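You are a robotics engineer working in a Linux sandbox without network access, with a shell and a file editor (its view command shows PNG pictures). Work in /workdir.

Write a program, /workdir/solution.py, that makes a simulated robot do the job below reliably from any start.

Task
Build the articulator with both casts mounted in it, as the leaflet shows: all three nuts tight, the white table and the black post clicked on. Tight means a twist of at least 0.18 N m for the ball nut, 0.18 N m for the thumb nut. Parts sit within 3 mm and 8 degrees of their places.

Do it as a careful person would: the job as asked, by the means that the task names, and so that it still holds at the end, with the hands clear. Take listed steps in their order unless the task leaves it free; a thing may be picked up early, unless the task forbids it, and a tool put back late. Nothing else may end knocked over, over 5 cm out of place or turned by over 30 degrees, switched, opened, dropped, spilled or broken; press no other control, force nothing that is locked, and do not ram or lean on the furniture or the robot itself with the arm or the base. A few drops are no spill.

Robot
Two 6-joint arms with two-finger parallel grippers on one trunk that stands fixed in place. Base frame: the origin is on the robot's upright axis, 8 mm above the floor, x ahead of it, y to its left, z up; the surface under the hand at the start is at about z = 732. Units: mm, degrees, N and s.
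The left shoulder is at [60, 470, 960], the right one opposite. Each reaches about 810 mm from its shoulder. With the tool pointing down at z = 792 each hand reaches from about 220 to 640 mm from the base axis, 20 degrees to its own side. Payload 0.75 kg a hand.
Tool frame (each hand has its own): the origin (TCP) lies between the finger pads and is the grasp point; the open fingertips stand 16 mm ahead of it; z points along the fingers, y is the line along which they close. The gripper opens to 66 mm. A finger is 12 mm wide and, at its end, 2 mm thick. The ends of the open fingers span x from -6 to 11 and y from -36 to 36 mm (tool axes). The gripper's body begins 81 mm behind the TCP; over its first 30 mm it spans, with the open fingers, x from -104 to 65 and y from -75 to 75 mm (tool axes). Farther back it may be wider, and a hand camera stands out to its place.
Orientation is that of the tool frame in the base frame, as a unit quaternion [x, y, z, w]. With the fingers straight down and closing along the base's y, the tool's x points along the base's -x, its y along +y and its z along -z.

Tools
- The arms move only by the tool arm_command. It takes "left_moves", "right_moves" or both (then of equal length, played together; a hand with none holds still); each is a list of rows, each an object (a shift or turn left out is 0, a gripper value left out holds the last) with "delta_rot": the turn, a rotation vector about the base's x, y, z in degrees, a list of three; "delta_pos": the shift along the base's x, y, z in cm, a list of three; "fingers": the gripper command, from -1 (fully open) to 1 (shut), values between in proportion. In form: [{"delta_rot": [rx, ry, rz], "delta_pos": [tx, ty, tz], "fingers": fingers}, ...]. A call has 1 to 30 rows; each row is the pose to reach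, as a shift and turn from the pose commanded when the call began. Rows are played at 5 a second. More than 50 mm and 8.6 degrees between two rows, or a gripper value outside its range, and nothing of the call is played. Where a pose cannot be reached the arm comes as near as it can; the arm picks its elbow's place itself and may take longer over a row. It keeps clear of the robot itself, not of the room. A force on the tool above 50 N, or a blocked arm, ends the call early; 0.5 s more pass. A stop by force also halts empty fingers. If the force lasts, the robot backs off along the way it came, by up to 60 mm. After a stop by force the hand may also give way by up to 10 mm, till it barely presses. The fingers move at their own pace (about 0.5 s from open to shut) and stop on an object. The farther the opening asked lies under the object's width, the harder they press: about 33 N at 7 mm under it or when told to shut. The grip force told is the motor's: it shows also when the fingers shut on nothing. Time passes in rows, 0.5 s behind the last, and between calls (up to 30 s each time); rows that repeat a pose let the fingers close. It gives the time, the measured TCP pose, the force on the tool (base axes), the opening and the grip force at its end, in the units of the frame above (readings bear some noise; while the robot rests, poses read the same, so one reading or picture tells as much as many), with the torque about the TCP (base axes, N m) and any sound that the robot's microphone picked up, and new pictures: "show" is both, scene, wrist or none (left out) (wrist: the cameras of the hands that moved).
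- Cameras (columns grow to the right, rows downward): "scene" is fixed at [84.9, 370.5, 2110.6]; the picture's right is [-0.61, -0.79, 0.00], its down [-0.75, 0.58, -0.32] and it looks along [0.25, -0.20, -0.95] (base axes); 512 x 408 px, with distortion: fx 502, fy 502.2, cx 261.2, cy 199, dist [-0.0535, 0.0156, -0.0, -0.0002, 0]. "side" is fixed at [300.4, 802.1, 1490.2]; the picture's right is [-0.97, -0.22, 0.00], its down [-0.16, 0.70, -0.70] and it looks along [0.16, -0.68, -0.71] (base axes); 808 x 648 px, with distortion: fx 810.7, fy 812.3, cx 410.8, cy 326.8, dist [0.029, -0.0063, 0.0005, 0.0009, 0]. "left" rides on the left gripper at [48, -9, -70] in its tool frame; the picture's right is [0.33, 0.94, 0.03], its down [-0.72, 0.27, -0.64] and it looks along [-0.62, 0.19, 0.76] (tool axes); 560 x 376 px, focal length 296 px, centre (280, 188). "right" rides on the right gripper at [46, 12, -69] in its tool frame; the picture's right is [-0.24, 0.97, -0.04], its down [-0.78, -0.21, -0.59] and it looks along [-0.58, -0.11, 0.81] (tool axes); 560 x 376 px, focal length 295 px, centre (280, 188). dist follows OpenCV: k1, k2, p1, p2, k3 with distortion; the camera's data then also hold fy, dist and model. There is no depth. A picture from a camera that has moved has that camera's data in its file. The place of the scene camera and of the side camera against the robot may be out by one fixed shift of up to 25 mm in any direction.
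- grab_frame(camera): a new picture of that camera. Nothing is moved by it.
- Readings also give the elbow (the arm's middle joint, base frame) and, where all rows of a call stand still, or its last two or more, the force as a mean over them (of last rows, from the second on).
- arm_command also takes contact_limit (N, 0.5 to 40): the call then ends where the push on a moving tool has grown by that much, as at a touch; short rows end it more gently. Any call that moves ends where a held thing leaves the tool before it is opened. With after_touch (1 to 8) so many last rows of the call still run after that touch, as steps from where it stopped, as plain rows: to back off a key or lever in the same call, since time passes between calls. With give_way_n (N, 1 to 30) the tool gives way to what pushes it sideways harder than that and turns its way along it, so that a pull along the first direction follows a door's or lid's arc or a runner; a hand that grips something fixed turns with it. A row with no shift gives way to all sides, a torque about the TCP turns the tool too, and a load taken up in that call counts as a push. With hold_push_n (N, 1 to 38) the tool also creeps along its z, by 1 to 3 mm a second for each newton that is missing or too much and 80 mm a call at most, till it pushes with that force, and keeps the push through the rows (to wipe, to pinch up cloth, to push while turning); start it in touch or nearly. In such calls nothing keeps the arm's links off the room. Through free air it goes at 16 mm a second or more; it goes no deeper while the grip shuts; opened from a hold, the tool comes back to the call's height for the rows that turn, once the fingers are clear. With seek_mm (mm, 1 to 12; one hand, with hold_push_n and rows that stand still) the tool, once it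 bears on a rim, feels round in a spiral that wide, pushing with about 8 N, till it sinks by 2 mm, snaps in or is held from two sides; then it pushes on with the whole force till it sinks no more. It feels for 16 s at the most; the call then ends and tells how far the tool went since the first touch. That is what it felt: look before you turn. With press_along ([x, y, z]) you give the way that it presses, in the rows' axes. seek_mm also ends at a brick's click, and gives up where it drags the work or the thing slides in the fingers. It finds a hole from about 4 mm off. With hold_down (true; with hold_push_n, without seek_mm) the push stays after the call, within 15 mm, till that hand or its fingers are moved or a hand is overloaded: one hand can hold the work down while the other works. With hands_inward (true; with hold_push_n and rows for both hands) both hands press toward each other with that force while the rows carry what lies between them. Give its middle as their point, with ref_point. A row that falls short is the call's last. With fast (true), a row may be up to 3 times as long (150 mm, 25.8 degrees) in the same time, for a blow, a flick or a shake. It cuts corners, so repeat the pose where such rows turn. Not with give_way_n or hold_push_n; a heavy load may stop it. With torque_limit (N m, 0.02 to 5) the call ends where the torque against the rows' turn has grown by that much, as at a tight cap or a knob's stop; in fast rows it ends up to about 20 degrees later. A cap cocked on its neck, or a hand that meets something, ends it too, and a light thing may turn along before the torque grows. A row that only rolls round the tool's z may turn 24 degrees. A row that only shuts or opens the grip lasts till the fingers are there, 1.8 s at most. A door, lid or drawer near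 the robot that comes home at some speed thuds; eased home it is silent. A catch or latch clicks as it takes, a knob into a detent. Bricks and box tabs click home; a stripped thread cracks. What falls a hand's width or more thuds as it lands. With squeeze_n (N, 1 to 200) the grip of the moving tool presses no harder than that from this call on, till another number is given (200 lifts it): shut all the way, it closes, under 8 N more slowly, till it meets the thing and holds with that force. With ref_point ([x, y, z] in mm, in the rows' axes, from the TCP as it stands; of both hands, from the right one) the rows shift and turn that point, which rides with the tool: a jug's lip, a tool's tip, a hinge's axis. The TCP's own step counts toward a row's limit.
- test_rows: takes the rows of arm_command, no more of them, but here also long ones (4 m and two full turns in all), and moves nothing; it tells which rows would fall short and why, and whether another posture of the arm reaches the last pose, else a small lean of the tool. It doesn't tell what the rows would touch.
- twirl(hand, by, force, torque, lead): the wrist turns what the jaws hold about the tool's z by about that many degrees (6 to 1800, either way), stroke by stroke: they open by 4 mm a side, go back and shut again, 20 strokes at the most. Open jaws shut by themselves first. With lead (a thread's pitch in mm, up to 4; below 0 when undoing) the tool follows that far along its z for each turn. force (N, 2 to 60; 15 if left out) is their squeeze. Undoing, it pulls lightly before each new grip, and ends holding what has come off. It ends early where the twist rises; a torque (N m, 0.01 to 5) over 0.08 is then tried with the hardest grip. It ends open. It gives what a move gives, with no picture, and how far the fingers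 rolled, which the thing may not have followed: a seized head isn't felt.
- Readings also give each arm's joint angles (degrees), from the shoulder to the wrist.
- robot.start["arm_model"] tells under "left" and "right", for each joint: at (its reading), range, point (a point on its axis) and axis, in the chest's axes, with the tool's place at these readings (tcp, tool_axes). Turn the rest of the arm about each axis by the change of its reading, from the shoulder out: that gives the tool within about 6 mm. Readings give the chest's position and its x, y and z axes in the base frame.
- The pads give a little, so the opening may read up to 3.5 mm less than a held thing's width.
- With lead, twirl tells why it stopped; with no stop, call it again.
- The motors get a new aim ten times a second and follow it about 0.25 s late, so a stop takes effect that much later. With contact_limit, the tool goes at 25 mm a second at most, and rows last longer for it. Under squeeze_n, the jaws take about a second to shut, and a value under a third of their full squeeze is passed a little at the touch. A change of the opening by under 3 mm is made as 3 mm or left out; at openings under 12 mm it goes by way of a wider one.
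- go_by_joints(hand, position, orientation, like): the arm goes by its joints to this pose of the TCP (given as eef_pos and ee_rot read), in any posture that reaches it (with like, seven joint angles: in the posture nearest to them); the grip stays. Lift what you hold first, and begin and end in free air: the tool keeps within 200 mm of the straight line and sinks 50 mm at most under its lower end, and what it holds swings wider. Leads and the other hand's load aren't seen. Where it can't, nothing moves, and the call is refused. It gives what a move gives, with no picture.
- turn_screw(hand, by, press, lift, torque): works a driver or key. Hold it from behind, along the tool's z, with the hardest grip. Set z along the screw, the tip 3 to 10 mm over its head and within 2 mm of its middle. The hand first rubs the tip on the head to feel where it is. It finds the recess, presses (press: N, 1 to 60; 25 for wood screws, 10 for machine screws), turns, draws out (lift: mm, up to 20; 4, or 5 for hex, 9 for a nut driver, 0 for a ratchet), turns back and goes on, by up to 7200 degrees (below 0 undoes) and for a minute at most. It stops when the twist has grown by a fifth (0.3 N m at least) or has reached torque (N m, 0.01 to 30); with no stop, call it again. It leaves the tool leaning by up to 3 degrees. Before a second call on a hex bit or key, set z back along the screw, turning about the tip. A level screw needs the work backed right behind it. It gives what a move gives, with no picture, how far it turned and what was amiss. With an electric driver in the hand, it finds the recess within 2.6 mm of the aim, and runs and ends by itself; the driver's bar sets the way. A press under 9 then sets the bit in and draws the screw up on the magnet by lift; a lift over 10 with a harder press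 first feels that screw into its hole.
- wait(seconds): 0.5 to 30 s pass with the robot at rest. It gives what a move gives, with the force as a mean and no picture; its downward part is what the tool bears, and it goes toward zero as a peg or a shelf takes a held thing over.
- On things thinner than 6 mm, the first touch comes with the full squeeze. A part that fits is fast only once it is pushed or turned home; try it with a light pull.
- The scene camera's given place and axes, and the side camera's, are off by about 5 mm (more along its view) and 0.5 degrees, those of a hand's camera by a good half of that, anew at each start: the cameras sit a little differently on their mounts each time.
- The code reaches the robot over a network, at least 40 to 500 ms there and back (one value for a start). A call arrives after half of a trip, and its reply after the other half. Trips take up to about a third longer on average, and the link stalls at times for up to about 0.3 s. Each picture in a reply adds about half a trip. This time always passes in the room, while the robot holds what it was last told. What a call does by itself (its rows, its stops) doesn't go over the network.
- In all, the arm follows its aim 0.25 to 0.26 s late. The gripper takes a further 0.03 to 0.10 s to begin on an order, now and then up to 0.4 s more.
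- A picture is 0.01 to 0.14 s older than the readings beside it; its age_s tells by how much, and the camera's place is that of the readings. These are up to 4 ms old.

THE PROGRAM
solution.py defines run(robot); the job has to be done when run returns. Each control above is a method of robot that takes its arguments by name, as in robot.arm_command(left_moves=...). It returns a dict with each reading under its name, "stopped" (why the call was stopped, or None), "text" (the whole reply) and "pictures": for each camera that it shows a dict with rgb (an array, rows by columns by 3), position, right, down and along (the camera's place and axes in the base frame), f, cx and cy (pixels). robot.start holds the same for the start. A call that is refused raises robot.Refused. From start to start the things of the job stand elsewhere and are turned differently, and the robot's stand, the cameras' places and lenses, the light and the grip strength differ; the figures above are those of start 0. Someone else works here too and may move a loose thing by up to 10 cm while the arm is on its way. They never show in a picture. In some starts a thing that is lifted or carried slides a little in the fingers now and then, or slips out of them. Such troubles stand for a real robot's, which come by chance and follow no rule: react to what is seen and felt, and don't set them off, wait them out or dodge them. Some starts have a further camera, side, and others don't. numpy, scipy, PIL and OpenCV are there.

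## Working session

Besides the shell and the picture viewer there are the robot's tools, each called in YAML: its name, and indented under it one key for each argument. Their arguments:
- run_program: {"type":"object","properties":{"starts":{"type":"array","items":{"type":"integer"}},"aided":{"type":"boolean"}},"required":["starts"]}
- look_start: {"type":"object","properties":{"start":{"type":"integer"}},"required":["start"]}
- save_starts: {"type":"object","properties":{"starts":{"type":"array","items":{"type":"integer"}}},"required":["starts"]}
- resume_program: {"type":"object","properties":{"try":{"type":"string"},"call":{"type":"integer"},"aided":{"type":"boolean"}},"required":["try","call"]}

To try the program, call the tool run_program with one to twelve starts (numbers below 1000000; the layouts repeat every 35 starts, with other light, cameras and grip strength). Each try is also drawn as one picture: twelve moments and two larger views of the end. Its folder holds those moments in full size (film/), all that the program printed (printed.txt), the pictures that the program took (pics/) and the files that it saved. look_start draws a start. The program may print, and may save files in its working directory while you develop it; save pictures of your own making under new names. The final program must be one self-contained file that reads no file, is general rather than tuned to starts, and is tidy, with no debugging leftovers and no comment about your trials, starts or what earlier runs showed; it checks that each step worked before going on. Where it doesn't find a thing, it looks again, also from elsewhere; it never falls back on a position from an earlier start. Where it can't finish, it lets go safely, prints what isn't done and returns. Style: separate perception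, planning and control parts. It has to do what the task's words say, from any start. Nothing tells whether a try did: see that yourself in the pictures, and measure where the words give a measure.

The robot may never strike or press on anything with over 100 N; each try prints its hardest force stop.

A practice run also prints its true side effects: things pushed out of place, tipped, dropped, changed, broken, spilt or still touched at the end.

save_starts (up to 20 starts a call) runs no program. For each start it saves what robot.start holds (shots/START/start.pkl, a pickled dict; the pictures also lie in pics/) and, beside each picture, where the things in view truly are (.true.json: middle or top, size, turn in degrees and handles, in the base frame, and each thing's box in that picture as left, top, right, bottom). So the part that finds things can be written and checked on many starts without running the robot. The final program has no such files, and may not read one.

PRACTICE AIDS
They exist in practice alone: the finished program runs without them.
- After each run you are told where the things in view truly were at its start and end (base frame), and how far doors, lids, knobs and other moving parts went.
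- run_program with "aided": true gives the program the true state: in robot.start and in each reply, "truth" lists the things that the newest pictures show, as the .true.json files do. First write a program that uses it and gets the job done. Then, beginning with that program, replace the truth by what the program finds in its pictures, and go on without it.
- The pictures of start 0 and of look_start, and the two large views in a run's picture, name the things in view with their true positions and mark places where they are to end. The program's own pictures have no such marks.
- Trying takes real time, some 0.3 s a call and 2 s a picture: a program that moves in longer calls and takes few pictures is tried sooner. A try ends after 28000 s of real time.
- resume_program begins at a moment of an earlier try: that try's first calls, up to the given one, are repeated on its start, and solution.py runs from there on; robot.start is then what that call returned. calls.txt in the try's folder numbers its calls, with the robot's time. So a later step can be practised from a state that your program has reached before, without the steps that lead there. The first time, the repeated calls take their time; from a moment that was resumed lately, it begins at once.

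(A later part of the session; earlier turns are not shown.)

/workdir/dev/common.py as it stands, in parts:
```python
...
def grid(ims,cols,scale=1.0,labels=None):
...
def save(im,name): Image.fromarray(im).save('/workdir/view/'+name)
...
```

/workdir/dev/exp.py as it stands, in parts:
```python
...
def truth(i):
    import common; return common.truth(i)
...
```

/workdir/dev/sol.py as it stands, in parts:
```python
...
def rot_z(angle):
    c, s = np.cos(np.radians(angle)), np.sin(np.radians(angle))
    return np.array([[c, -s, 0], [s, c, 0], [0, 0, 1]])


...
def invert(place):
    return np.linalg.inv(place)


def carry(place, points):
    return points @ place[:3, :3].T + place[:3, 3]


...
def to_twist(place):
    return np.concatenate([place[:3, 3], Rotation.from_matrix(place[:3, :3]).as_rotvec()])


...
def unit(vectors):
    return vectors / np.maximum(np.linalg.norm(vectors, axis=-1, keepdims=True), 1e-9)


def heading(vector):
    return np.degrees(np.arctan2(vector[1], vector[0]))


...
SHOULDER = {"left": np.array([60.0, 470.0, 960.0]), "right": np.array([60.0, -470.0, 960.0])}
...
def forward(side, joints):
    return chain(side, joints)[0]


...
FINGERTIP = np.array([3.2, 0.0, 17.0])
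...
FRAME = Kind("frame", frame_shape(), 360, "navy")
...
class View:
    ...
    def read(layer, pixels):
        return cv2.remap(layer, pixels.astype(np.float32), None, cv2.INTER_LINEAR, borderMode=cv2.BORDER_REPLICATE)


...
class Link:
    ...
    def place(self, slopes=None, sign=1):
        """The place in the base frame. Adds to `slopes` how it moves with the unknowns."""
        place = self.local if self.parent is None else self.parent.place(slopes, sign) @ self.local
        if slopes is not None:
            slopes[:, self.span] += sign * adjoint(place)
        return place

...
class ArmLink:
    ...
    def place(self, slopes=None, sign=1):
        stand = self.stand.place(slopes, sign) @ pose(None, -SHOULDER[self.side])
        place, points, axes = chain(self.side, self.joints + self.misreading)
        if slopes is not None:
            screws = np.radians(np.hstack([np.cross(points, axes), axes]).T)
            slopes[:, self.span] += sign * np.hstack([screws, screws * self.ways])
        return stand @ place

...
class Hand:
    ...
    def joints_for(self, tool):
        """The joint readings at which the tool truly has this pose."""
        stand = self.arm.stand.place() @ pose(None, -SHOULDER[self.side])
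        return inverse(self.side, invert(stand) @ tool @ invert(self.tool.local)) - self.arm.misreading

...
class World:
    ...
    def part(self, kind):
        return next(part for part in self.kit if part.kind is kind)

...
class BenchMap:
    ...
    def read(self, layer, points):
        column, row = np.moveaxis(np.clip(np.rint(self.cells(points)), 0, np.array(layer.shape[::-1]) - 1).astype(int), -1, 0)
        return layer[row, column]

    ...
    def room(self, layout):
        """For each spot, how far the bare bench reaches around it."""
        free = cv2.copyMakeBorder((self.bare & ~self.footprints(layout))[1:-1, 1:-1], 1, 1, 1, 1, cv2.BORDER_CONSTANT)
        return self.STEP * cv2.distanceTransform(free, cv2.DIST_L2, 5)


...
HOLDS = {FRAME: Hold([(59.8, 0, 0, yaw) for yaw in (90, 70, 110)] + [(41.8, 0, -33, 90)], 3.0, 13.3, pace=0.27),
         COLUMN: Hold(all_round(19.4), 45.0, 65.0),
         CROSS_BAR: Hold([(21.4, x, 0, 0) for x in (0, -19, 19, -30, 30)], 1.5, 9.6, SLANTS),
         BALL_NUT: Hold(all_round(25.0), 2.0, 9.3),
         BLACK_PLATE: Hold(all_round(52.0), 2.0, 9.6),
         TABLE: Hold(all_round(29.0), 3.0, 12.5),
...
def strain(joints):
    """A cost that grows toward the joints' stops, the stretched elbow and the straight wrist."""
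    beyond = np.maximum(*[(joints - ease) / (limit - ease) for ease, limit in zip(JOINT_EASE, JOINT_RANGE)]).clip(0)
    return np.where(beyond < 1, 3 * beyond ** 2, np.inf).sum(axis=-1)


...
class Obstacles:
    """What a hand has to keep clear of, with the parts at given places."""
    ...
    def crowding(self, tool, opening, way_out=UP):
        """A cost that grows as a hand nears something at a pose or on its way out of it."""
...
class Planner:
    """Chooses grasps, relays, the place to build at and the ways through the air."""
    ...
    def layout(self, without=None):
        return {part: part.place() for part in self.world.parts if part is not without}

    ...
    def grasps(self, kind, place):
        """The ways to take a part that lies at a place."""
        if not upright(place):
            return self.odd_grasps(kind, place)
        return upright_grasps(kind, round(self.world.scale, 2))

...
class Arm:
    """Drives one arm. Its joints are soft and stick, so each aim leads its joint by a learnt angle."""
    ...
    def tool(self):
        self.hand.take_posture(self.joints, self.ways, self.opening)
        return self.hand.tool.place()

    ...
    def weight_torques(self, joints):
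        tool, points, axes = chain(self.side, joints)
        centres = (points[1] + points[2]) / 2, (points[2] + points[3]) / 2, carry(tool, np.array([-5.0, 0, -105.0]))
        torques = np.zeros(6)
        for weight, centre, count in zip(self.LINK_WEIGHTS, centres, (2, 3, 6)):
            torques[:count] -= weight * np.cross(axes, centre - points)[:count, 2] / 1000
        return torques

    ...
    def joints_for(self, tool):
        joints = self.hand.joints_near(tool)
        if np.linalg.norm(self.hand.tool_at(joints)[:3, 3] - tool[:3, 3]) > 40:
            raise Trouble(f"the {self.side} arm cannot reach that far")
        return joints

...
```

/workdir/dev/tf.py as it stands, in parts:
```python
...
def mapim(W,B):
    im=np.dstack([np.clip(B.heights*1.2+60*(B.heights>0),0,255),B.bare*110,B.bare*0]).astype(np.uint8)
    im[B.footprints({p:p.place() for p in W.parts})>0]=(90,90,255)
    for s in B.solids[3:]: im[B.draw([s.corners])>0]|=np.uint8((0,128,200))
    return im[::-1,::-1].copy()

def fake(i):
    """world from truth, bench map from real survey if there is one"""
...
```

```bash
cd /workdir && cat dev/tp.py dev/tf.py dev/vw.py dev/mock.py
```

```text
from tf import *
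def desc(leg,p):
    T=p.place()@leg.grasp.tool; tl=np.degrees(np.arcsin(T[2,1])); ln=np.degrees(np.arctan2(-T[2,0],-T[2,2]))
    return f"{leg.side[0]}{ln:.0f}"+(f"t{tl:.0f}" if abs(tl)>1 else '')+(f"({leg.cost:.0f})" if leg.cost>6 else '')
for i in map(int,sys.argv[1:]):
    W,B=fake(i); P=Planner(W,B); F=W.part(FRAME); t=time.time(); site=P.site(STEPS); t1=time.time()-t; o=[]; im=mapim(W,B)
    def bring(p,seat,sides=SHOULDER,step=None):
        s=[]
        for k in range(4):
            leg,c=P.next_leg(p,seat,sides,step)
            if not leg.side: s.append('FAIL'); break
            s.append(desc(leg,p)); p.local=invert(W.bench.place())@leg.place@leg.twin
            if leg.place is seat: break
        p.local=invert(W.bench.place())@seat; o.append(p.kind.name.split()[-1][:3].replace('cas',p.kind.name[:3]).replace('pla',p.kind.name[:3])+':'+'>'.join(s).replace('-0','0'))
    if site is not None: bring(F,site)
    for st in STEPS:
        p=next(p for p in W.parts if p.kind is st.kind and p.parent is W.bench)
        bring(p,P.seat(st,F.place()),P.screwing_sides(st,F.place(),P.layout()) if st.fastening=='screw' else SHOULDER,st); W.belief.hand_over(p,F)
    print(i,f'{t1:.0f}s {time.time()-t-t1:.0f}s',F.place()[:2,3].round(),round(heading(F.place()[:3,0])),*o,flush=True); np.save(f'/tmp/im{i}',im)
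from sol import *
import common,glob,pickle,time,sys
from common import grid,save
np.set_printoptions(precision=1,suppress=True,linewidth=250)
KIND={'articulator frame':FRAME,'upper arm':ARM,'cross bar':CROSS_BAR,'black mounting plate':BLACK_PLATE,'red mounting plate':RED_PLATE,'wax bite':WAX,'yellow mounted cast':YELLOW_CAST,'blue mounted cast':BLUE_CAST,'pin table':TABLE,'thumb nut':THUMB_NUT,'ball nut':BALL_NUT,'column':COLUMN,'prop post':POST,'incisal pin':PIN}
import copyreg,sol
def kind_of(n): return next(k for k in KIT if k.name==n)
def shape_of(n): return kind_of(n).shape
sol.kind_of=kind_of; sol.shape_of=shape_of; kind_of.__module__=shape_of.__module__='sol'
copyreg.pickle(Kind,lambda k:(kind_of,(k.name,))); copyreg.pickle(Shape,lambda s:(shape_of,(next(k.name for k in KIT if k.shape is s),)))
STARTS=[2,3,5,7,9,12,19,20,21,25,28,31]
def load(i,run='*'):
    st,L=pickle.load(open(sorted(glob.glob(f'/workdir/runs/{run}_start{i}/survey.pkl'))[-1],'rb'))
    return st,[Shot(h,View(p),q,w,o) for h,p,q,w,o in L]
def errors(W,T):
    o=[]; A=np.array([carry(W.sized(p.place()),p.shape.centre) for p in W.parts if p.kind is not STAND]); B=np.array([min((t['centre'] for t in T),key=lambda t:np.linalg.norm(t-c)) for c in A]); g=np.linalg.norm(A-B-np.median(A-B,0),axis=1)<8; A,B=A[g],B[g]; R=Rotation.align_vectors(B-B.mean(0),A-A.mean(0))[0].as_matrix(); G=pose(R,B.mean(0)-R@A.mean(0)); o.append(str((A-B).mean(0)))
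    for p in W.kit:
        if not p.parent: o.append(f'MISSING {p.kind.name}'); continue
        if p.kind is STAND: continue
        P=G@p.place(); c=carry(W.sized(P),p.shape.centre); t=min((t for t in T if KIND[t['name']] is p.kind),key=lambda t:np.linalg.norm(t['centre']-c))
        d=c-t['centre']; dy=wrap(heading(P[:3,2])-t['yaw']) if p.kind is POST else wrap(heading(P[:3,0])-t['yaw'],p.kind.period) if p.kind.period else 0
        tl=angle_between(P[:3,2],UP)-t.get('tilt',0)
        if np.linalg.norm(d)>2.5 or abs(dy)>4 or abs(tl)>4: o.append(f'{p.kind.name} {d} {dy:.0f} {tl:.0f}')
    return o
def det(i):
    st,shots=load(i); W=World(st); F=Finder(W)
    for s in shots: W.see_fingers(s)
    F.learn_bench_colour(shots); F.find_kit(shots); return W,F,shots
if __name__=='__main__':
  for i in [int(a) for a in sys.argv[1:]] or STARTS:
    t=time.time(); W,F,shots=det(i); print(i,round(time.time()-t),round(W.scale,3),errors(W,common.truth(i%35)),np.array([getattr(p,'ev',0) for p in W.kit]),flush=True)
def crops(W,shots,c,parts=(),r=45,k=2):
    o=[]
    for s in shots:
        h=W.recall(s); p=carry(invert(h.camera.place()),np.array(c,float)); u=s.view.project(p)
        if p[2]<30 or not s.view.contains(u) or hidden(p[None],h.finger_screens())[0]: continue
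        im=cv2.resize(cv2.getRectSubPix(s.view.image.astype(np.uint8),(2*r,2*r),tuple(u)),None,fx=k,fy=k,interpolation=cv2.INTER_CUBIC)
        for q in parts:
            if q.parent:
                for v in ((Contour(s.view,q.shape,W.belief.relation(h.camera,q)[0],W.scale).pixels-u+r)*k).astype(int):
                    if 0<=v.min() and v.max()<2*r*k: im[v[1],v[0]]=(255,0,255)
        o.append(im)
    return (o+[np.zeros((2*r*k,2*r*k,3),np.uint8)]*8)[:8]
def mapim(W,B):
    im=np.dstack([np.clip(B.heights*1.2+60*(B.heights>0),0,255),B.bare*110,B.bare*0]).astype(np.uint8)
    im[B.footprints({p:p.place() for p in W.parts})>0]=(90,90,255)
    for s in B.solids[3:]: im[B.draw([s.corners])>0]|=np.uint8((0,128,200))
    return im[::-1,::-1].copy()

def fake(i):
    """world from truth, bench map from real survey if there is one"""
    import os
    T=common.truth(i); W=World(common.start(i)); z=np.median([t['centre'][2]-t['size'][2]/2 for t in T if 'plate' in t['name'] or 'cast' in t['name']]); W.bench.local=shift(z=z)
    W.belief.scale=max(next(t for t in T if t['name']=='cross bar')['size'])/129.8
    for t in T:
        k=KIND[t['name']]; p=next(p for p in W.kit if p.kind is k and not p.parent); h=t['centre'][2]-z-(6.7 if k is POST else t['size'][2]/2)
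        p.parent=W.bench; p.local=resting(k.shape,rot_z(t['yaw'])@rot_y(90*(k is POST)),np.r_[t['centre'][:2],h*(h>3)],W.scale)
    B=BenchMap.__new__(BenchMap); B.world=W; B.spots=S=level_grid(WORK_AREA,B.STEP); st=common.start(i); V=[]
    for c in ('scene','side'):
        p=st['pictures'][c]; R=np.array([p['right'],p['down'],p['along']]); K=np.array([[p['f'],0,p['cx']],[0,p.get('fy',p['f']),p['cy']],[0,0,1]])
        pr=lambda X:cv2.projectPoints((X-p['position'])@R.T,np.zeros(3),np.zeros(3),K,np.array(p['dist'],float))[0][:,0]
        import json
        J=json.load(open(glob.glob(f'/workdir/shots/{i}/pics/*{c}.true.json')[0]))['things']; key=[k for k in J[0] if 'box' in k][0]
        d=np.median([np.reshape(t[key],(2,2)).mean(0)-.5-pr(np.array([t['centre']],float))[0] for t in J if key in t],0)
        u=np.float32(pr(S.reshape(-1,3)+(0,0,z+4))+d).reshape(*S.shape[:2],2); v=View(p); im=v.read(v.image,u); ok=v.contains(u)
        b=np.median(colour_of(im[ok&(abs(S[...,0]-450)<130)&(im.max(2)>70)]),0); V.append([v.read(v.tint(n,b),u)*ok for n in (('bench','shade'),('teal',),('white','steel','floor'))])
    bare,teal,paper=np.max(V,0); bare=np.uint8(bare>.5)
    pin=W.part(PIN).local[:3,3]*(1,1,0); sd=W.part(STAND); sd.parent=W.bench
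    sd.local=max((pose(rot_z(y),pin-rot_z(y)@(19.3,-71.6,0)) for y in range(-30,31)),key=lambda P:teal[B.footprints({sd:P})>0].mean())
    kn=cv2.dilate(B.footprints({p:p.place() for p in W.parts}),disc(8)); B.solids=[*B.ROBOT,*B.find_leaflet(bare|kn,paper-.5-(bare|kn))]
    per=[p for p in W.parts if p.kind in (WAX,CROSS_BAR,ARM)]; stg=cv2.dilate(B.footprints({p:p.place() for p in W.parts if p not in per}),disc(6))
    racks=cv2.morphologyEx(cv2.morphologyEx(np.uint8(teal>.5)&~stg,cv2.MORPH_OPEN,disc(1))|B.footprints({p:p.place() for p in per}),cv2.MORPH_CLOSE,disc(3))
    hull=B.draw([np.array([p.place()[:3,3] for p in W.parts if p.place()[0,3]<540])])
    B.bare=cv2.morphologyEx(bare|hull,cv2.MORPH_CLOSE,disc(6))&~racks; B.heights=np.float32(racks*RACK_HEIGHT); B.broad_heights=cv2.dilate(B.heights,disc(7)); return W,B
from tf import *
from mfit import overlay
ims=[];lab=[]
for a in sys.argv[1:]:
    if 'start' in a: r=sorted(glob.glob(f'/workdir/runs/*{a}'))[-1]; continue
    n,i=(a+':*').split(':')[:2]
    W,raw,idx,T=pickle.load(open(sorted(glob.glob(f'{r}/w{int(n):04d}_{i}.pkl'))[-1],'rb')); sh=Shot(raw[0],View(raw[1]),*raw[2:]); p=W.kit[idx]; e=W.watch(sh,p); h=W.recall(sh)
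    c=Contour(sh.view,p.shape,W.belief.relation(h.camera,p)[0],W.scale,W.screens(h,p)); N=int(common.os.environ.get('N',360))
    if not len(c.pixels): continue
    g,cl=c.measure(1.2); ag=cl/(1+(g/.8)**2)**2; lo,hi=c.pixels.min(0),c.pixels.max(0); k=N/((hi-lo).max()+16); o=N/2-k*(lo+hi)/2
    im=cv2.warpAffine((255*(raw[1]['rgb']/255.)**.7).astype(np.uint8),np.array([[k,0,o[0]],[0,k,o[1]]]),(N,N),flags=cv2.INTER_CUBIC)
    for u,q in zip((c.pixels*k+o).round().astype(int),ag): im[u[1]:u[1]+2,u[0]:u[0]+2]=(0,255,0) if q>.45 else (255,0,255)
    ims.append(im); lab.append(f'{n} {e:.2f}')
save(grid(ims,min(4,len(ims)),1,lab),'a.png')
# kinematic stand-in for crash checks
import sys,os
from tf import *
import hx
from common import start
class Mock:
    class Refused(Exception): pass
    def __init__(s,i):
        s.start=start(i); s.q={h:joint_reading(s.start,h) for h in SHOULDER}; s.C={h:shift(z=9)@forward(h,s.q[h]) for h in SHOULDER}; s.w={h:66. for h in SHOULDER}; s.n=s.rows=s.k=0; s.warn=set()
    def reply(s,hs=()):
        o=dict(s.start); o['text']=''; o['stopped']=None; o['pictures']={h:dict(s.start['pictures'][h],rgb=s.start['pictures'][h]['rgb']*0) for h in hs}; s.n+=1
        for h in SHOULDER:
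            a=hx.S.job.worker.arms[h]; aim=inverse(h,s.C[h]); q=s.q[h]
            for _ in range(4): q=np.clip(s.q[h],aim-a.lead(q,np.ones(6)),aim-a.lead(q,-np.ones(6)))
            s.q[h]=q; T=forward(h,q)
            o[h+'_eef_pos']=T[:3,3]; o[h+'_ee_rot']=Rotation.from_matrix(T[:3,:3]).as_quat(); o[h+'_gripper_width']=s.w[h]; o[h+'_torque']=[0,0,.4]
            o[h+'_joint angles']=np.insert(q*((-1,1,1,-1,1,-1) if h=='left' else 1),2,0)
        return o
    def arm_command(s,show='none',**kw):
        hs=[h for h in SHOULDER if h+'_moves' in kw]
        for h in SHOULDER: s.C[h]=forward(h,hx.S.job.worker.arms[h].aim)
        for h in hs:
            M=[dict()]+kw[h+'_moves']; k=3 if kw.get('fast') else 1; assert len(M)<=31; C=s.C[h]
            for a,r in zip(M,M[1:]):
                Rr=[Rotation.from_rotvec(r.get('delta_rot',[0,0,0]),degrees=True) for r in (a,r)]
                assert np.degrees((Rr[0].inv()*Rr[1]).magnitude())<8.6*k and np.linalg.norm(np.subtract(a.get('delta_pos',0),r.get('delta_pos',0)))<5*k
                s.C[h]=pose(Rr[1].as_matrix()@C[:3,:3],C[:3,3]+10*np.array(r['delta_pos'])); q=inverse(h,s.C[h])
                if (q[1]>71.5 or q[2]<17 or q[4]>127 or abs(q[5])>176 or abs(q[3])>130 or q[4]<12) and s.n//8 not in s.warn: s.warn.add(s.n//8); print('LIMIT',s.n,h,q.round())
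            if 'fingers' in r: s.w[h]=max(33*(1-r['fingers']),getattr(s,'held',0))
        o=s.reply(hs if show!='none' else ())
        if 'torque_limit' in kw:
            s.k+=1
            if s.k%3==0: o['stopped']='torque'
        return o
if __name__=='__main__':
    os.makedirs('/tmp/mock',exist_ok=True); os.chdir('/tmp/mock'); os.system('rm -f /tmp/mock/*'); i=int(sys.argv[1]); m=Mock(i); W,B=fake(i)
    sol.World=lambda st:W
    def survey(s): sol.World=World; s.tour(); s.planner=Planner(W,B)
    Worker.survey=survey; World.see=lambda *a,**k:0.2; hx.overlay=lambda *a:0
    co=Worker.close_on
    def close(s,a,p,g): m.held=g.width-1; co(s,a,p,g); m.held=0
    Worker.close_on=close
    def check(j,a,p,st): p.local=j.worker.planner.seat(st,np.eye(4)); ck(j,a,p,st)
    ck=Job.check; Job.check=check
    Worker.push_home=lambda s,a,p,f:setattr(a,"clicked",True)
    hx.main(m); print('ok',m.n,m.rows); os.system('grep -A14 CRASH log.txt')
```

```bash
cd /workdir/runs && cat 0[23]*/log.txt | grep '!!' | sed 's/^ *[0-9]* *!! *//; s/[0-9.]\+/N/g; s/left\|right/S/g' | cut -c1-220 | sort | uniq -c | sort -rn | head -20; cd ../dev; cat > /tmp/a.py <<'E'
from tf import *
import re
for fn in sorted(glob.glob('/workdir/runs/034*/log.txt')):
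    o=[]
    for l in open(fn):
        if 'ASTRAY' in l:
            a,b,q=[np.array(x.split(),float) for x in re.findall(r'\[(.*?)\]',l)]
            t=to_twist(invert(forward('left',q))@forward('left',q+a+b)); o.append(f"{l.split()[0]}:{np.linalg.norm(t[:3]):.0f}/{np.degrees(np.linalg.norm(t[3:])):.1f}")
    print(fn[-10:-8],*o)
E
PYTHONPATH=. python /tmp/a.py
```

```text
    153 stops so far: N, the hardest at N N
     51 stopped in row N (S hand): the torque grew by the amount asked; the commanded pose is now the measured one 
     25 heard: snap
     11 stopped in row N (S hand): the force on the tool passed its limit at N N (the readings are from after the stop); the commanded pose is now the measured one stops so far: N, the hardest at N N
      8 stopped in row N (S hand): the arm was blocked; the commanded pose is now the measured one stops so far: N
      6 stops so far: N
      6 stopped in row N (S hand): the arm was blocked; the commanded pose is now the measured one 
      4 stopped in row N (S hand): the force on the tool passed its limit at N N (the readings are from after the stop); the commanded pose is now the measured one 
      3 stopped in row N (S hand): the torque grew by the amount asked; the commanded pose is now the measured one stopped in row N (S hand): the torque grew by the amount asked; the commanded pose is now the measured one
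      2 stopped in row N (S hand): the held thing S the tool; the commanded pose is now the measured one heard: thud | stops so far: N, the hardest at N N
      2 heard: thud, thud
      1 stopped in row N (S hand): the held thing S the tool; the commanded pose is now the measured one 
      1 heard: thud
      1 heard: snap | stops so far: N, the hardest at N NTraceback (most recent call last):
  File "/tmp/a.py", line 1, in <module>
    from tf import *
  File "/workdir/dev/tf.py", line 1, in <module>
    from sol import *
  File "/workdir/dev/sol.py", line 15, in <module>
    import cv2
ModuleNotFoundError: No module named 'cv2'
```

```bash
cd /workdir && ./lg 4_start77 122 150 "ASTRAY\|settle"; cd dev; rm -f ../view/a.png; python vw.py 4_start77 130 134 136
```

```text
 124 found 1.5483716202327158 bel (346.9 -1.3 769.8) y1 t0 | d (5.1 -2.7 0.2) y7 t0
 124 TROUBLE the column has been moved
 124 recover
 129 DUMP == column t 472.6 real 2464
 129 pick left column lean 0 tilt 0 q [-58. 50. 60. -3. 66. 12.]
 130 look column -0.10 bel (346.9 -1.3 769.8) y1 t0 | d (5.1 -2.7 0.2) y7 t0
 130 search
 134 found 0.9965158668023552 bel (347.5 -1.2 769.8) y0 t0 | d (4.5 -2.8 0.2) y7 t0
 135 look column -0.10 bel (347.5 -1.2 769.8) y0 t0 | d (4.5 -2.8 0.2) y7 t0
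 136 look column -0.10 bel (347.5 -1.2 769.8) y0 t0 | d (4.5 -2.8 0.2) y7 t0
 136 search
 140 found 1.0382246898389886 bel (347.4 -1 769.9) y0 t0 | d (4.6 -3 0.1) y7 t0
 141 look column -0.10 bel (347.4 -1 769.9) y0 t0 | d (4.6 -3 0.1) y7 t0
 147 shut 20 F(-2.9 3.8 -0.3) T03 w18.6 tip(346.9 -0.8 782.4)
 148 burden 1.0
 148 look column 0.38 bel (346.9 0.2 796.8) y-2 t0.4 | d (4.1 -4.2 0.2) y7 t0
 148 insert
 148 hover
 149 look column 0.38 bel (263.6 -60.3 907.4) y150 t0.1 | d (4.4 -0.7 0.6) y156 t1
 149 work True bel (331.1 -101 787.3) y16 t0 | d (3.9 -2 -0.3) y15 t0 
 bel (263.5 -60.2 908.1) y150 t0.2 | d (4.5 -0.8 -0.1) y156 t1
 150 look column 0.37 bel (262.6 -59.3 869.2) y150 t0.3 | d (4.4 -1.7 -0.2) y155 t1
 150 work True bel (331.1 -100.9 787.4) y15 t0 | d (3.9 -2.1 -0.4) y15 t0 
 bel (262.7 -59.3 869.5) y150 t0.2 | d (4.3 -1.7 -0.5) y155 t1Traceback (most recent call last):
  File "/workdir/dev/vw.py", line 7, in <module>
    W,raw,idx,T=pickle.load(open(sorted(glob.glob(f'{r}/w{int(n):04d}_{i}.pkl'))[-1],'rb')); sh=Shot(raw[0],View(raw[1]),*raw[2:]); p=W.kit[idx]; e=W.watch(sh,p); h=W.recall(sh)
                                 ~~~~~~~~~~~~~~~~~~~~~~~~~~~~~~~~~~~~~~~~~~~~~~~^^^^
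IndexError: list index out of range
```

View /workdir/view/a.png

```text
The path /workdir/view/a.png does not exist. Please provide a valid path.
```

```bash
cd /workdir/dev; cp /tmp/a.py t1.py; python t1.py; ls ../runs/034_start77/ | grep -c pkl; ls ../runs/034_start77/ | grep "013[0-6]"; rm -f ../view/a.png; python vw.py 4_start77 131 135 136
```

```text
72 17:5/0.4 18:2/0.4
74 747:3/0.5
75 15:5/0.2 22:4/0.3 42:3/0.4 77:5/0.4 84:4/0.4 92:3/0.4 105:3/0.3 144:2/0.3 208:1/0.4 375:2/1.2 459:2/0.5 502:2/1.3 627:3/0.5 631:2/0.3 733:17/3.9 734:14/3.9 744:5/0.9 759:1/1.5 774:6/0.6 786:3/0.2
77 33:19/2.4 47:5/0.2 58:27/3.0 64:5/1.0 74:6/0.9 85:17/2.0 390:1/1.5 632:2/0.1 643:1/1.2
79 214:2/0.5 339:1/1.2
80 15:3/0.3 205:3/1.4
81
83
84
86 9:4/0.3
88 4:4/0.4 7:5/0.7 60:5/0.4 61:7/0.6 69:8/0.2 70:6/0.6 94:3/0.4 122:7/0.7 379:3/0.4 403:5/0.5 414:4/0.4 428:2/0.2 476:4/0.4 490:3/0.4 492:4/0.4 609:4/0.1 610:1/0.5 648:3/0.5 661:4/0.3 674:2/1.2 677:3/0.4 685:3/0.6
90 2:4/0.5 7:4/0.4
258
f0134.pkl
o0130_column.jpg
o0135_column.jpg
o0136_column.jpg
w0130_16.pkl
w0135_16.pkl
w0136_16.pklTraceback (most recent call last):
  File "/workdir/dev/vw.py", line 7, in <module>
    W,raw,idx,T=pickle.load(open(sorted(glob.glob(f'{r}/w{int(n):04d}_{i}.pkl'))[-1],'rb')); sh=Shot(raw[0],View(raw[1]),*raw[2:]); p=W.kit[idx]; e=W.watch(sh,p); h=W.recall(sh)
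                                 ~~~~~~~~~~~~~~~~~~~~~~~~~~~~~~~~~~~~~~~~~~~~~~~^^^^
IndexError: list index out of range
```

```bash
cd /workdir/dev; rm -f ../view/a.png; python vw.py 4_start77 130 135 136; ../lg 4_start75 715 760 "settle" | cut -c1-140
```

```text
 716 work True bel (388.2 -90.7 790.5) y-112 t0 | d (-0.2 1.7 0.5) y-112 t0
 716 look thumb nut 0.27 bel (390.6 -90.2 868.7) y-112 t0.3 | d (-0.6 1.2 1.3) y148 t0 inframe (-0.7 0 119.8) loc (-1.4 0.1 119.1)
 716 DUMP == black post t 2242.8 real 4846
 716 pick left black post lean 0 tilt 0 q [ -20. 25. 121. 2. 36. -100.]
 718 look black post 0.71 bel (386.5 351 746.8) y170 t90 | d (-1.5 2 0.2) y171 t91
 719 look black post 0.68 bel (386.5 351 746.8) y171 t90 | d (-1.5 2 0.2) y171 t91
 722 shut 30.1 F(1.2 -0.2 -0.9) T0.05 w29.6 tip(386.5 350.4 743.2)
 723 burden 0.0
 723 look black post 0.39 bel (385.4 351.2 776.7) y20 t90 | d (-1.4 1.8 0.3) y176 t91
 723 put_down
 724 look black post 0.37 bel (264.8 1.3 778.5) y-141 t90.1 | d (0.2 0.7 -0.5) y73 t90
 725 look black post 0.36 bel (264.3 -0.3 753.1) y-97 t90.1 | d (-0.3 0.3 -0.1) y93 t90
 728 lower True (0.2 -0.5 1.3) lean -0 tilt -0 F(-4.4 10.9 7.3) T0 w29.6 tip(264.9 -0.4 744.3)
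 728 let_go
 731 look black post 0.64 bel (265.5 -0.8 746.8) y-29 t90 | d (-0.5 0.8 0.2) y90 t91
 731 pick left black post lean 45 tilt -4 q [-55. 39. 109. -98. 30. 127.]
 733 ASTRAY left [ 0.1 1.6 0.3 -0.1 -0. -2.1] [ 0. 0. 0.2 -0.1 -0. -0.1] [-51. 28. 117. -92. 32. 126.]
 733 look black post 0.55 bel (265.8 0 746.8) y-29 t90 | d (-0.8 0 0.2) y90 t91
 734 ASTRAY left [-0.4 -1.1 -0.6 -0.4 -0.4 2.8] [0. 0. 0. 0. 0. 0.] [-53. 37. 113. -96. 31. 124.]
 734 look black post 0.56 bel (265.8 0.3 746.8) y-29 t90 | d (-0.8 -0.3 0.2) y90 t91
 741 shut 13.1 F(0 0.7 0.9) T-0.23 w12.3 tip(265.4 -2.4 745.3)
 742 burden 2.0
 742 look black post 0.26 bel (266.3 0.5 772.6) y36 t89.6 | d (-0.3 -0.5 0.4) y147 t90
 742 put_down
 744 ASTRAY left [ 0. -0.6 1.2 0.7 -0.7 0.1] [ 0.2 -0.2 0.2 0. 0.1 -0.2] [-50. 56. 63. -42. 84. -54.]
 744 look black post 0.29 bel (265.1 -3.3 792.4) y-165 t1 | d (-0.1 0.3 -0.4) y16 t1
 745 look black post 0.27 bel (265.8 -0.2 759.5) y-165 t0.4 | d (-0.8 0.2 -1.5) y16 t1
 749 lower True (2.2 -2.1 1.8) lean -45 tilt -2 F(-10.5 12.8 8.4) T0.08 w12.2 tip(265.3 -2.6 753.5)
 749 let_go
 752 look black post 0.60 bel (266.2 -2.3 755.3) y-165 t0 | d (0.8 1.3 0.7) y16 t0
 752 pick right black post lean 0 tilt -0 q [66. 46. 75. 1. 59. 4.]
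 754 look black post 0.67 bel (266.6 -2.4 755.3) y-165 t0 | d (0.4 1.4 0.7) y16 t0
 755 look black post 0.59 bel (266.7 -2.4 755.3) y-165 t0 | d (0.3 1.4 0.7) y16 t0
 757 shut 13.5 F(0.2 0.7 8.8) T0.04 w12.3 tip(265.8 -2.4 755.3)
 758 burden 0.3
 758 look black post 0.26 bel (266 -2 783.9) y-165 t0.1 | d (-1 1 0.1) y17 t0
 758 insert
 758 hover
 759 ASTRAY right [ 0.1 0.2 0. -0. -0.2 0.9] [-0.1 -0.1 -0.1 0.1 0.1 0.6] [43. 36. 58. 1. 86. 60.]
 759 look black post 0.23 bel (441.4 -112.5 926) y113 t0.1 | d (-0.4 1.5 0) y-65 t0
 759 work True bel (388.1 -90.5 790.6) y-112 t0 | d (-0.1 1.5 0.4) y-112 t0 
 bel (441.3 -112.3 926) y113 t0.1 | d (-0.3 1.3 0) y-65 t0
 760 look black post 0.21 bel (441.6 -110.5 892.5) y113 t0.4 | d (0.4 1.5 0.5) y-65 t0
 760 work True bel (388.1 -90.5 790.6) y-112 t0 | d (-0.1 1.5 0.4) y-112 t0 
 bel (441.7 -110.5 892.7) y113 t0.4 | d (0.3 1.5 0.3) y-65 t0
```

View /workdir/view/a.png

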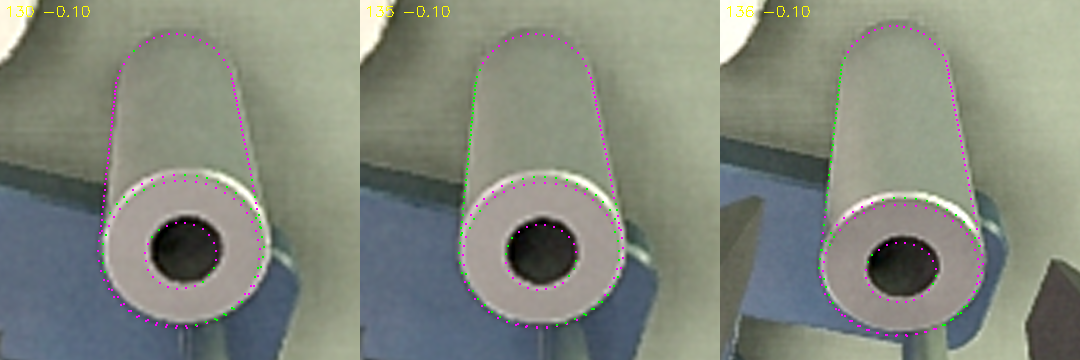

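```bash
cd /workdir/dev; cat > t1.py <<'E'
from tf import *
import re
o=[]
for i in range(35):
    t=next(t for t in common.truth(i) if t['name']=='articulator frame'); c=np.array(t['centre']); o.append((round(min(np.linalg.norm((c-s)[:2]) for s in SHOULDER.values())),i))
print(sorted(o))
a=Arm.__new__(Arm); a.side='left'
for fn in sorted(glob.glob('/workdir/runs/03*/log.txt')):
    L=open(fn).read().split('\n'); A={int(r[0]):r for r in np.loadtxt(fn.replace('log','aims'),ndmin=2)}; on=0
    for l in L:
        if ' pick ' in l: on=' frame ' in l; pk=l
        if on and 'burden' in l:
            n=int(l.split()[0]); s=fn[14:-8]+' '+' '.join(pk.split()[4:6])+' b'+l.split()[-1]
            for k in (n,n+1,n+2):
                if k not in A: continue
                r=A[k]; q=r[9:15]; T=forward('left',q); rad=np.linalg.norm((carry(T,FINGERTIP)-SHOULDER['left'])[:2])
                s+=f' | ok{r[2]:.0f} sh{q[1]:.0f} r{rad:.0f} own{a.weight_torques(q)[1]:.1f} lag {r[10]-r[4]:.1f} {r[11]-r[5]:.1f} Fz{r[17]:.0f}'
            print(s)
E
python t1.py
```

```text
[(422, 31), (424, 9), (446, 12), (456, 8), (475, 4), (477, 19), (483, 17), (483, 24), (486, 25), (491, 16), (504, 6), (506, 5), (510, 29), (519, 33), (529, 11), (536, 32), (537, 1), (540, 27), (543, 0), (543, 28), (551, 18), (551, 30), (554, 2), (559, 10), (562, 7), (562, 20), (584, 23), (584, 34), (598, 21), (608, 3), (610, 26), (614, 14), (619, 15), (630, 13), (636, 22)]
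034_start74 lean 0 b4.7 | ok1 sh39 r473 own7.5 lag 3.5 0.4 Fz-9
034_start77 lean 0 b2.2 | ok1 sh57 r564 own9.0 lag 3.9 0.4 Fz-8
034_start77 lean -8 b5.0 | ok1 sh58 r592 own9.1 lag 4.0 0.1 Fz-10
034_start77 lean 8 b5.5 | ok1 sh58 r589 own9.1 lag 3.9 0.8 Fz-10
034_start77 lean 8 b4.4 | ok1 sh58 r586 own9.1 lag 4.2 0.1 Fz-10
034_start79 lean 0 b5.9 | ok1 sh32 r416 own6.7 lag 3.2 0.8 Fz-12 | ok1 sh34 r442 own7.1 lag 1.0 -0.2 Fz-3
034_start80 lean 0 b7.4 | ok1 sh57 r551 own8.9 lag 5.5 0.2 Fz-15 | ok0 sh57 r540 own8.9 lag 1.3 0.4 Fz-3 | ok1 sh57 r533 own8.9 lag 5.8 1.8 Fz-17
034_start80 lean -8 b7.1 | ok1 sh49 r551 own8.4 lag 4.1 1.2 Fz-13 | ok1 sh61 r573 own9.2 lag 0.8 1.2 Fz-2
034_start83 lean -30 b7.4 | ok1 sh64 r624 own9.3 lag 4.9 1.1 Fz-12 | ok0 sh64 r614 own9.3 lag 1.4 0.4 Fz-2 | ok1 sh62 r618 own9.3 lag 4.3 0.5 Fz-9
034_start83 lean 22 b7.4 | ok1 sh64 r637 own9.5 lag 5.9 0.0 Fz-13 | ok0 sh64 r627 own9.5 lag 1.4 0.4 Fz-1 | ok1 sh63 r623 own9.5 lag 6.3 1.4 Fz-15
034_start88 lean 0 b4.3 | ok1 sh51 r551 own8.6 lag 3.4 1.4 Fz-8
```

```bash
cd /workdir; W=150 ./lg 4_start83 22 110 "settle\|DUMP" | head -60; cd dev; cat > t1.py <<'E'
from tf import *
for r in np.loadtxt('/workdir/runs/034_start83/aims.txt')[26:75]:
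    if r[1]: print(int(r[0]),int(r[2]),r[4:6],r[10:12],carry(forward('left',r[3:9]),FINGERTIP)[2].round(),carry(forward('left',r[9:15]),FINGERTIP).round(),r[15:18],r[-2:])
E
python t1.py
```

```text
 22 scale 0.957 bench 746.2 [-0.1 -0.1 -0.1 0.1 -1.9 0.8] [ 0.7 0.4 -0.3 -3. -0.9 2. ]
 22 pick left frame lean -30 tilt 0 q [ -38. 65. 43. -31. 64. -103.]
 24 look frame 0.22 bel (495 7 793.3) y146 t0 | d (-5 3 1.7) y146 t0
 25 look frame 0.15 bel (495 7 793.4) y146 t0 | d (-5 3 1.6) y146 t0
 27 shut 57.4 F(-6 4.9 3) T09 w56.6 tip(494.4 3.1 752)
 28 burden 7.4
 28 look frame 0.12 bel (492.6 9.1 802.6) y146 t1.5 | d (-5.6 3.9 1.4) y147 t2
 28 put_down
 29 !! stopped in row 6 (left hand): the arm was blocked; the commanded pose is now the measured one 
 29 TROUBLE the left arm was stopped: stopped in row 6 (left hand): the arm was blocked; the commanded pose is now the measured one
 29 recover
 30 put_down
 32 look frame 0.14 bel (511.4 -2.4 843.1) y-180 t1.4 | d (-6.4 3.4 0.9) y-179 t2
 33 look frame 0.11 bel (509.2 -3 810.9) y-180 t1 | d (-5.2 3 1.1) y-179 t1
 40 lower True (3.6 -1.2 1.3) lean -31 tilt -0 F(-12.4 10.1 -0.1) T0.16 w56.6 tip(511.7 -4.6 753.5)
 40 let_go
 43 look frame 0.19 bel (510.1 -0.2 793.4) y180 t0 | d (-5.1 3.2 1.6) y-180 t0
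 43 pick left frame lean 22 tilt -0 q [-43. 63. 44. -12. 56. 31.]
 45 look frame 0.15 bel (510.1 -0.2 793.5) y-180 t0 | d (-5.1 3.2 1.5) y-180 t0
 46 look frame 0.15 bel (510 -0.3 793.5) y-180 t0 | d (-5 3.3 1.5) y-180 t0
 51 shut 57.4 F(-6.2 8.3 4.4) T-0.18 w56.6 tip(511 -3.8 748.8)
 52 burden 7.4
 52 look frame 0.17 bel (505.6 4.6 797.4) y-180 t2.8 | d (-5.6 3.4 1.6) y-180 t3
 52 put_down
 53 !! stopped in row 6 (left hand): the arm was blocked; the commanded pose is now the measured one 
 53 TROUBLE the left arm was stopped: stopped in row 6 (left hand): the arm was blocked; the commanded pose is now the measured one
 53 recover
 54 put_down
 55 !! stopped in row 4 (left hand): the arm was blocked; the commanded pose is now the measured one 
 55 TROUBLE the left arm was stopped: stopped in row 4 (left hand): the arm was blocked; the commanded pose is now the measured one
 55 recover
 56 put_down
 57 !! stopped in row 4 (left hand): the arm was blocked; the commanded pose is now the measured one 
 57 TROUBLE the left arm was stopped: stopped in row 4 (left hand): the arm was blocked; the commanded pose is now the measured one
 57 recover
 58 put_down
 59 !! stopped in row 4 (left hand): the force on the tool passed its limit at 50 N (the readings are from after the stop); the commanded pose is now 
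 59 TROUBLE the left arm was stopped: stopped in row 4 (left hand): the force on the tool passed its limit at 50 N (the readings are from after the st
 59 recover
 60 put_down
 62 look frame 0.17 bel (490.5 52.2 837.4) y150 t4.2 | d (-5.5 2.8 0.6) y150 t4
 63 look frame 0.17 bel (491.4 51.2 807.2) y150 t1 | d (-5.4 2.8 0.8) y150 t1
 70 lower True (1.1 -1.3 0.7) lean 19 tilt 0 F(-9.6 6.5 0.4) T-0.12 w56.6 tip(487.6 47.7 749.4)
 70 let_go
 73 look frame 0.21 bel (488.7 51.1 793.7) y150 t0 | d (-5.7 2.9 1.3) y150 t0
 73 recover
 79 END 0 real 2235
27 1 [64.6 42.1] [65.2 43.1] 763.0 [489.   9. 752.] [-6.   4.9  3. ] [  0. 113.]
28 1 [59.1 42.4] [64.  43.5] 819.0 [485.  13. 760.] [ 16.3 -12.8 -12.3] [  0.  115.2]
29 0 [62.6 42.4] [64.  42.8] 780.0 [476.  18. 763.] [ 5.2 -3.5 -2.1] [  7.4 117.3]
30 1 [57.8 41.3] [62.1 41.8] 838.0 [478.  15. 789.] [ 1.5 -3.1 -9.2] [  7.4 119.6]
32 1 [50.9 60.3] [51.5 61.2] 812.0 [508.  -1. 799.] [ 0.9 -0.1  1. ] [  7.4 127.8]
33 1 [53.9 60.5] [54.6 61.5] 783.0 [505.  -1. 767.] [-7.3  6.2  0.4] [  7.4 130. ]
34 1 [54.2 60.9] [54.7 61.7] 777.0 [507.  -0. 766.] [ 0.8 -1.1  0. ] [  7.4 131.5]
35 1 [54.4 60.9] [55.2 61.8] 774.0 [505.   1. 760.] [-1.3  2.  -0.7] [  7.4 132.8]
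36 1 [54.5 60.2] [55.3 61.6] 777.0 [505.  -0. 760.] [-12.2  10.    0.6] [  7.4 134.1]
37 1 [54.5 60.9] [55.4 61.6] 772.0 [505.   1. 759.] [-4.   3.5 -0.6] [  7.4 135.4]
38 1 [54.6 61. ] [55.6 61.6] 771.0 [504.   2. 756.] [-6.8  5.8 -0.1] [  7.4 136.7]
39 1 [51.6 61. ] [55.5 61.8] 805.0 [502.   1. 756.] [ 10.2  -8.3 -10.1] [  7.4 138.4]
40 1 [55.5 60.2] [56.5 61. ] 768.0 [507.   1. 751.] [-12.4  10.1  -0.1] [  7.4 140.4]
41 1 [55.4 60.4] [56.5 61.1] 766.0 [506.   2. 750.] [-8.7  7.9  2. ] [  0.  141.5]
42 1 [55.4 60.4] [56.5 61.1] 766.0 [506.   2. 750.] [-2.   0.3 -0.6] [  0.  143.4]
43 1 [43.9 71.1] [46.7 71.5] 824.0 [495.  31. 792.] [ 9.7 -9.4 -5.2] [  0.  145.9]
45 1 [53.7 53.2] [54.3 53. ] 797.0 [497.  26. 791.] [ 2.4 -2.1  3.4] [  0.  154.1]
46 1 [60.  46.4] [60.5 46.7] 770.0 [502.  11. 761.] [-6.7  6.7  3.1] [  0.  156.2]
47 1 [57.1 47.1] [60.5 46.9] 798.0 [503.  11. 760.] [ 11.5 -12.5  -4.6] [  0. 158.]
48 1 [56.9 47.2] [60.5 46.9] 800.0 [503.  11. 761.] [ 11.1 -10.6  -4.9] [  0.  159.5]
49 1 [56.8 47.3] [60.5 46.9] 801.0 [503.  11. 761.] [ 8.7 -8.1 -6.4] [  0. 161.]
50 1 [63.3 42.7] [63.9 43. ] 756.0 [507.   4. 747.] [-13.8  13.7   2.4] [  0.  162.9]
51 1 [63.3 42.7] [63.9 43.1] 756.0 [507.   4. 747.] [-6.2  8.3  4.4] [  0.  164.4]
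52 1 [57.7 42.2] [63.6 42.3] 817.0 [501.  10. 750.] [ 12.3 -12.7 -12.7] [  0.  166.9]
53 0 [62.2 40.1] [63.6 40.5] 773.0 [495.  19. 756.] [ 1.4 -1.5 -1.4] [  7.4 169.2]
54 1 [57.2 39. ] [63.5 40.4] 834.0 [493.  22. 757.] [ 18.7 -18.6 -15. ] [  7.4 171.9]
55 0 [61.9 39.3] [63.3 39.7] 777.0 [487.  30. 761.] [-5.5  4.2 -1.5] [  7.4 173.6]
56 1 [57. 38.] [63.2 39.7] 836.0 [484.  33. 761.] [ 18.2 -17.4 -14.9] [  7.4 176.2]
57 0 [61.9 38. ] [63.2 38.4] 783.0 [479.  39. 767.] [ 4.6 -5.3 -0.4] [  7.4 178. ]
58 1 [57.1 36.5] [63.1 38.3] 841.0 [475.  43. 768.] [ 19.5 -18.  -15.5] [  7.4 180.8]
59 0 [61.4 38.4] [62.8 38.8] 785.0 [467.  51. 769.] [ 7.6 -6.8 -0.1] [  7.4 182.5]
60 1 [56.8 36.9] [61.1 36.3] 841.0 [470.  47. 798.] [10.2 -9.9 -8.5] [  7.4 185.2]
62 1 [51.7 57.1] [52.6 57. ] 801.0 [484.  52. 792.] [ 1.3 -1.2  0.8] [  7.4 195.4]
63 1 [55.3 54.4] [56.4 54.7] 775.0 [486.  54. 762.] [-13.2  10.7  -0.5] [  7.4 197.8]
64 1 [55.5 55.2] [56.4 55.6] 768.0 [484.  56. 757.] [-6.9  5.  -0.1] [  7.4 199.5]
65 1 [55.6 54.4] [56.5 55.1] 771.0 [483.  56. 758.] [-12.5  11.   -0.1] [  7.4 201.1]
66 1 [55.7 55.1] [56.7 55.2] 766.0 [482.  57. 755.] [-6.6  6.2 -0.2] [  7.4 202.5]
67 1 [55.7 55.1] [56.7 55.2] 767.0 [482.  54. 756.] [ 3.1 -2.2  0.2] [  7.4 204.2]
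68 1 [55.7 55.1] [56.7 55.6] 766.0 [482.  59. 754.] [ 2.4 -1.8 -2. ] [  7.4 205.7]
69 1 [55.8 54.4] [56.7 55.3] 769.0 [481.  56. 755.] [-10.4   8.2  -0.6] [  7.4 207.2]
70 1 [56.7 54.4] [57.6 54.9] 761.0 [483.  54. 749.] [-9.6  6.5  0.4] [  7.4 209.3]
71 1 [56.2 54.8] [57.5 55. ] 764.0 [482.  55. 749.] [ 5.5 -4.6 -1.1] [  0.  210.6]
72 1 [56.2 54.8] [57.6 55. ] 764.0 [482.  55. 748.] [-2.   1.  -0.1] [  0.  212.7]
73 1 [47.5 58.6] [50.4 58.6] 829.0 [484.  73. 800.] [ 9.8 -8.3 -3.9] [  0.  215.4]
74 1 [49.1 58.5] [50.4 58.6] 814.0 [484.  73. 800.] [-3.9  3.9 -0.3] [  0.  216.9]
75 1 [49.1 58.5] [50.4 58.6] 814.0 [484.  73. 800.] [-3.9  3.1 -0.4] [  0.  218.2]
76 1 [49.1 58.5] [50.4 58.6] 814.0 [484.  73. 800.] [-3.3  3.1 -0.3] [  0.  219.5]
77 1 [46.9 57.9] [50.1 57.9] 838.0 [484.  74. 806.] [ 8.7 -6.3 -4.6] [  0.  220.8]
78 1 [41.5 57.7] [44.4 58. ] 890.0 [486.  91. 860.] [ 14.8 -10.7  -1.7] [  0.  223.1]
```

```bash
cd /workdir/dev; cat > t1.py <<'E'
from tf import *
a=Arm.__new__(Arm); a.side='left'
HOLDS[FRAME].lines[:]=[(59.8, 0, 0, yaw) for yaw in (90, 72, 108,57,123)] + [(41.8, 0, -33, 90)]
ims=[]
for i in (2,10,7,20,23,34,21,3,26,14,15,13,22):
    W,B=fake(i); P=Planner(W,B); F=W.part(FRAME); G=P.grasps(FRAME,F.place()); O=Obstacles(B,P.layout(F)); R=[]
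    for s,h in W.hands.items():
        for g in G:
            T=F.place()@g.tool; q=h.joints_for(T)
            if strain(q)<9 and O.crowding(T,g.opening)<15:
                R.append((a.weight_torques(q)[1]+5e-3*np.linalg.norm((carry(F.place(),np.array([0,17.,0]))-SHOULDER[s])[:2]),np.degrees(np.arctan2(-T[2,0],-T[2,2])),heading(g.tool[:3,1]),g.width))
    R.sort(); room=B.room(P.layout(F)); s=min(SHOULDER.values(),key=lambda s:np.linalg.norm(s-F.place()[:3,3])); d=unit((s-F.place()[:3,3])*(1,1,0))
    pts=carry(F.place(),F.shape.points[::3]); free=[next((k for k in range(5,150,5) if B.read(room,pts+k*rot_z(y)@d).min()<3),150)-5 for y in (-50,-25,0,25,50)]
    print(i,F.place()[:2,3].round(),round(heading(F.place()[:3,0])),np.array(R[0]),np.array(R[-1]),free)
    im=mapim(W,B); ims.append(im)
save(grid(ims[4:],3,1,list('abcdefghi')),'a.png')
E
python t1.py
```

```text
2 [408. -40.] 92 [ 11.2 -22.  180.   40.1] [ 12.6 -22.  180.   40.1] [15, 15, 25, 120, 135]
10 [410. -32.] -84 [  10.4   49.  -162.    57.4] [ 12.6   8.  162.   57.4] [105, 65, 55, 85, 95]
7 [452. -65.] -86 [  10.4   49.  -162.    61.6] [ 13.   30.  162.   61.6] [0, 0, 0, 0, 0]
20 [373.  -5.] 97 [ 11.3 -22.  180.   42.6] [ 12.1  -8.  -18.   61. ] [85, 95, 135, 145, 145]
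23 [447. -30.] -70 [ 10.5  49.  180.   42.6] [ 12.8  15.  147.   61. ] [0, 0, 0, 0, 0]
34 [438.  28.] 27 [ 11.5 -22.  180.   41.4] [ 12.7  15.  162.   59.2] [75, 70, 80, 50, 80]
21 [439. -10.] 174 [  11.7   30.  -147.    59.8] [ 12.6   8.  180.   59.8] [35, 75, 140, 145, 120]
3 [452.  -5.] -114 [ 11.3 -30.   -0.   42.6] [ 12.7   8.  180.   61. ] [0, 0, 0, 0, 0]
26 [478. -24.] 6 [ 11.4  49.  162.   61. ] [ 12.6   8.  180.   61. ] [0, 0, 0, 0, 0]
14 [457.   1.] 7 [ 11.5  49.  162.   59.2] [ 12.7   8.  162.   59.2] [75, 70, 85, 90, 40]
15 [471.  -5.] -96 [  11.5   49.  -147.    61. ] [ 12.7  15.  180.   61. ] [0, 0, 0, 0, 0]
13 [489.   9.] 146 [  12.    49.  -147.    57.4] [  12.7   15.  -147.    57.4] [0, 0, 0, 0, 0]
22 [495.  -3.] -20 [ 11.4  49.  180.   41.8] [ 12.8  15.  180.   59.8] [0, 0, 0, 0, 0]
```

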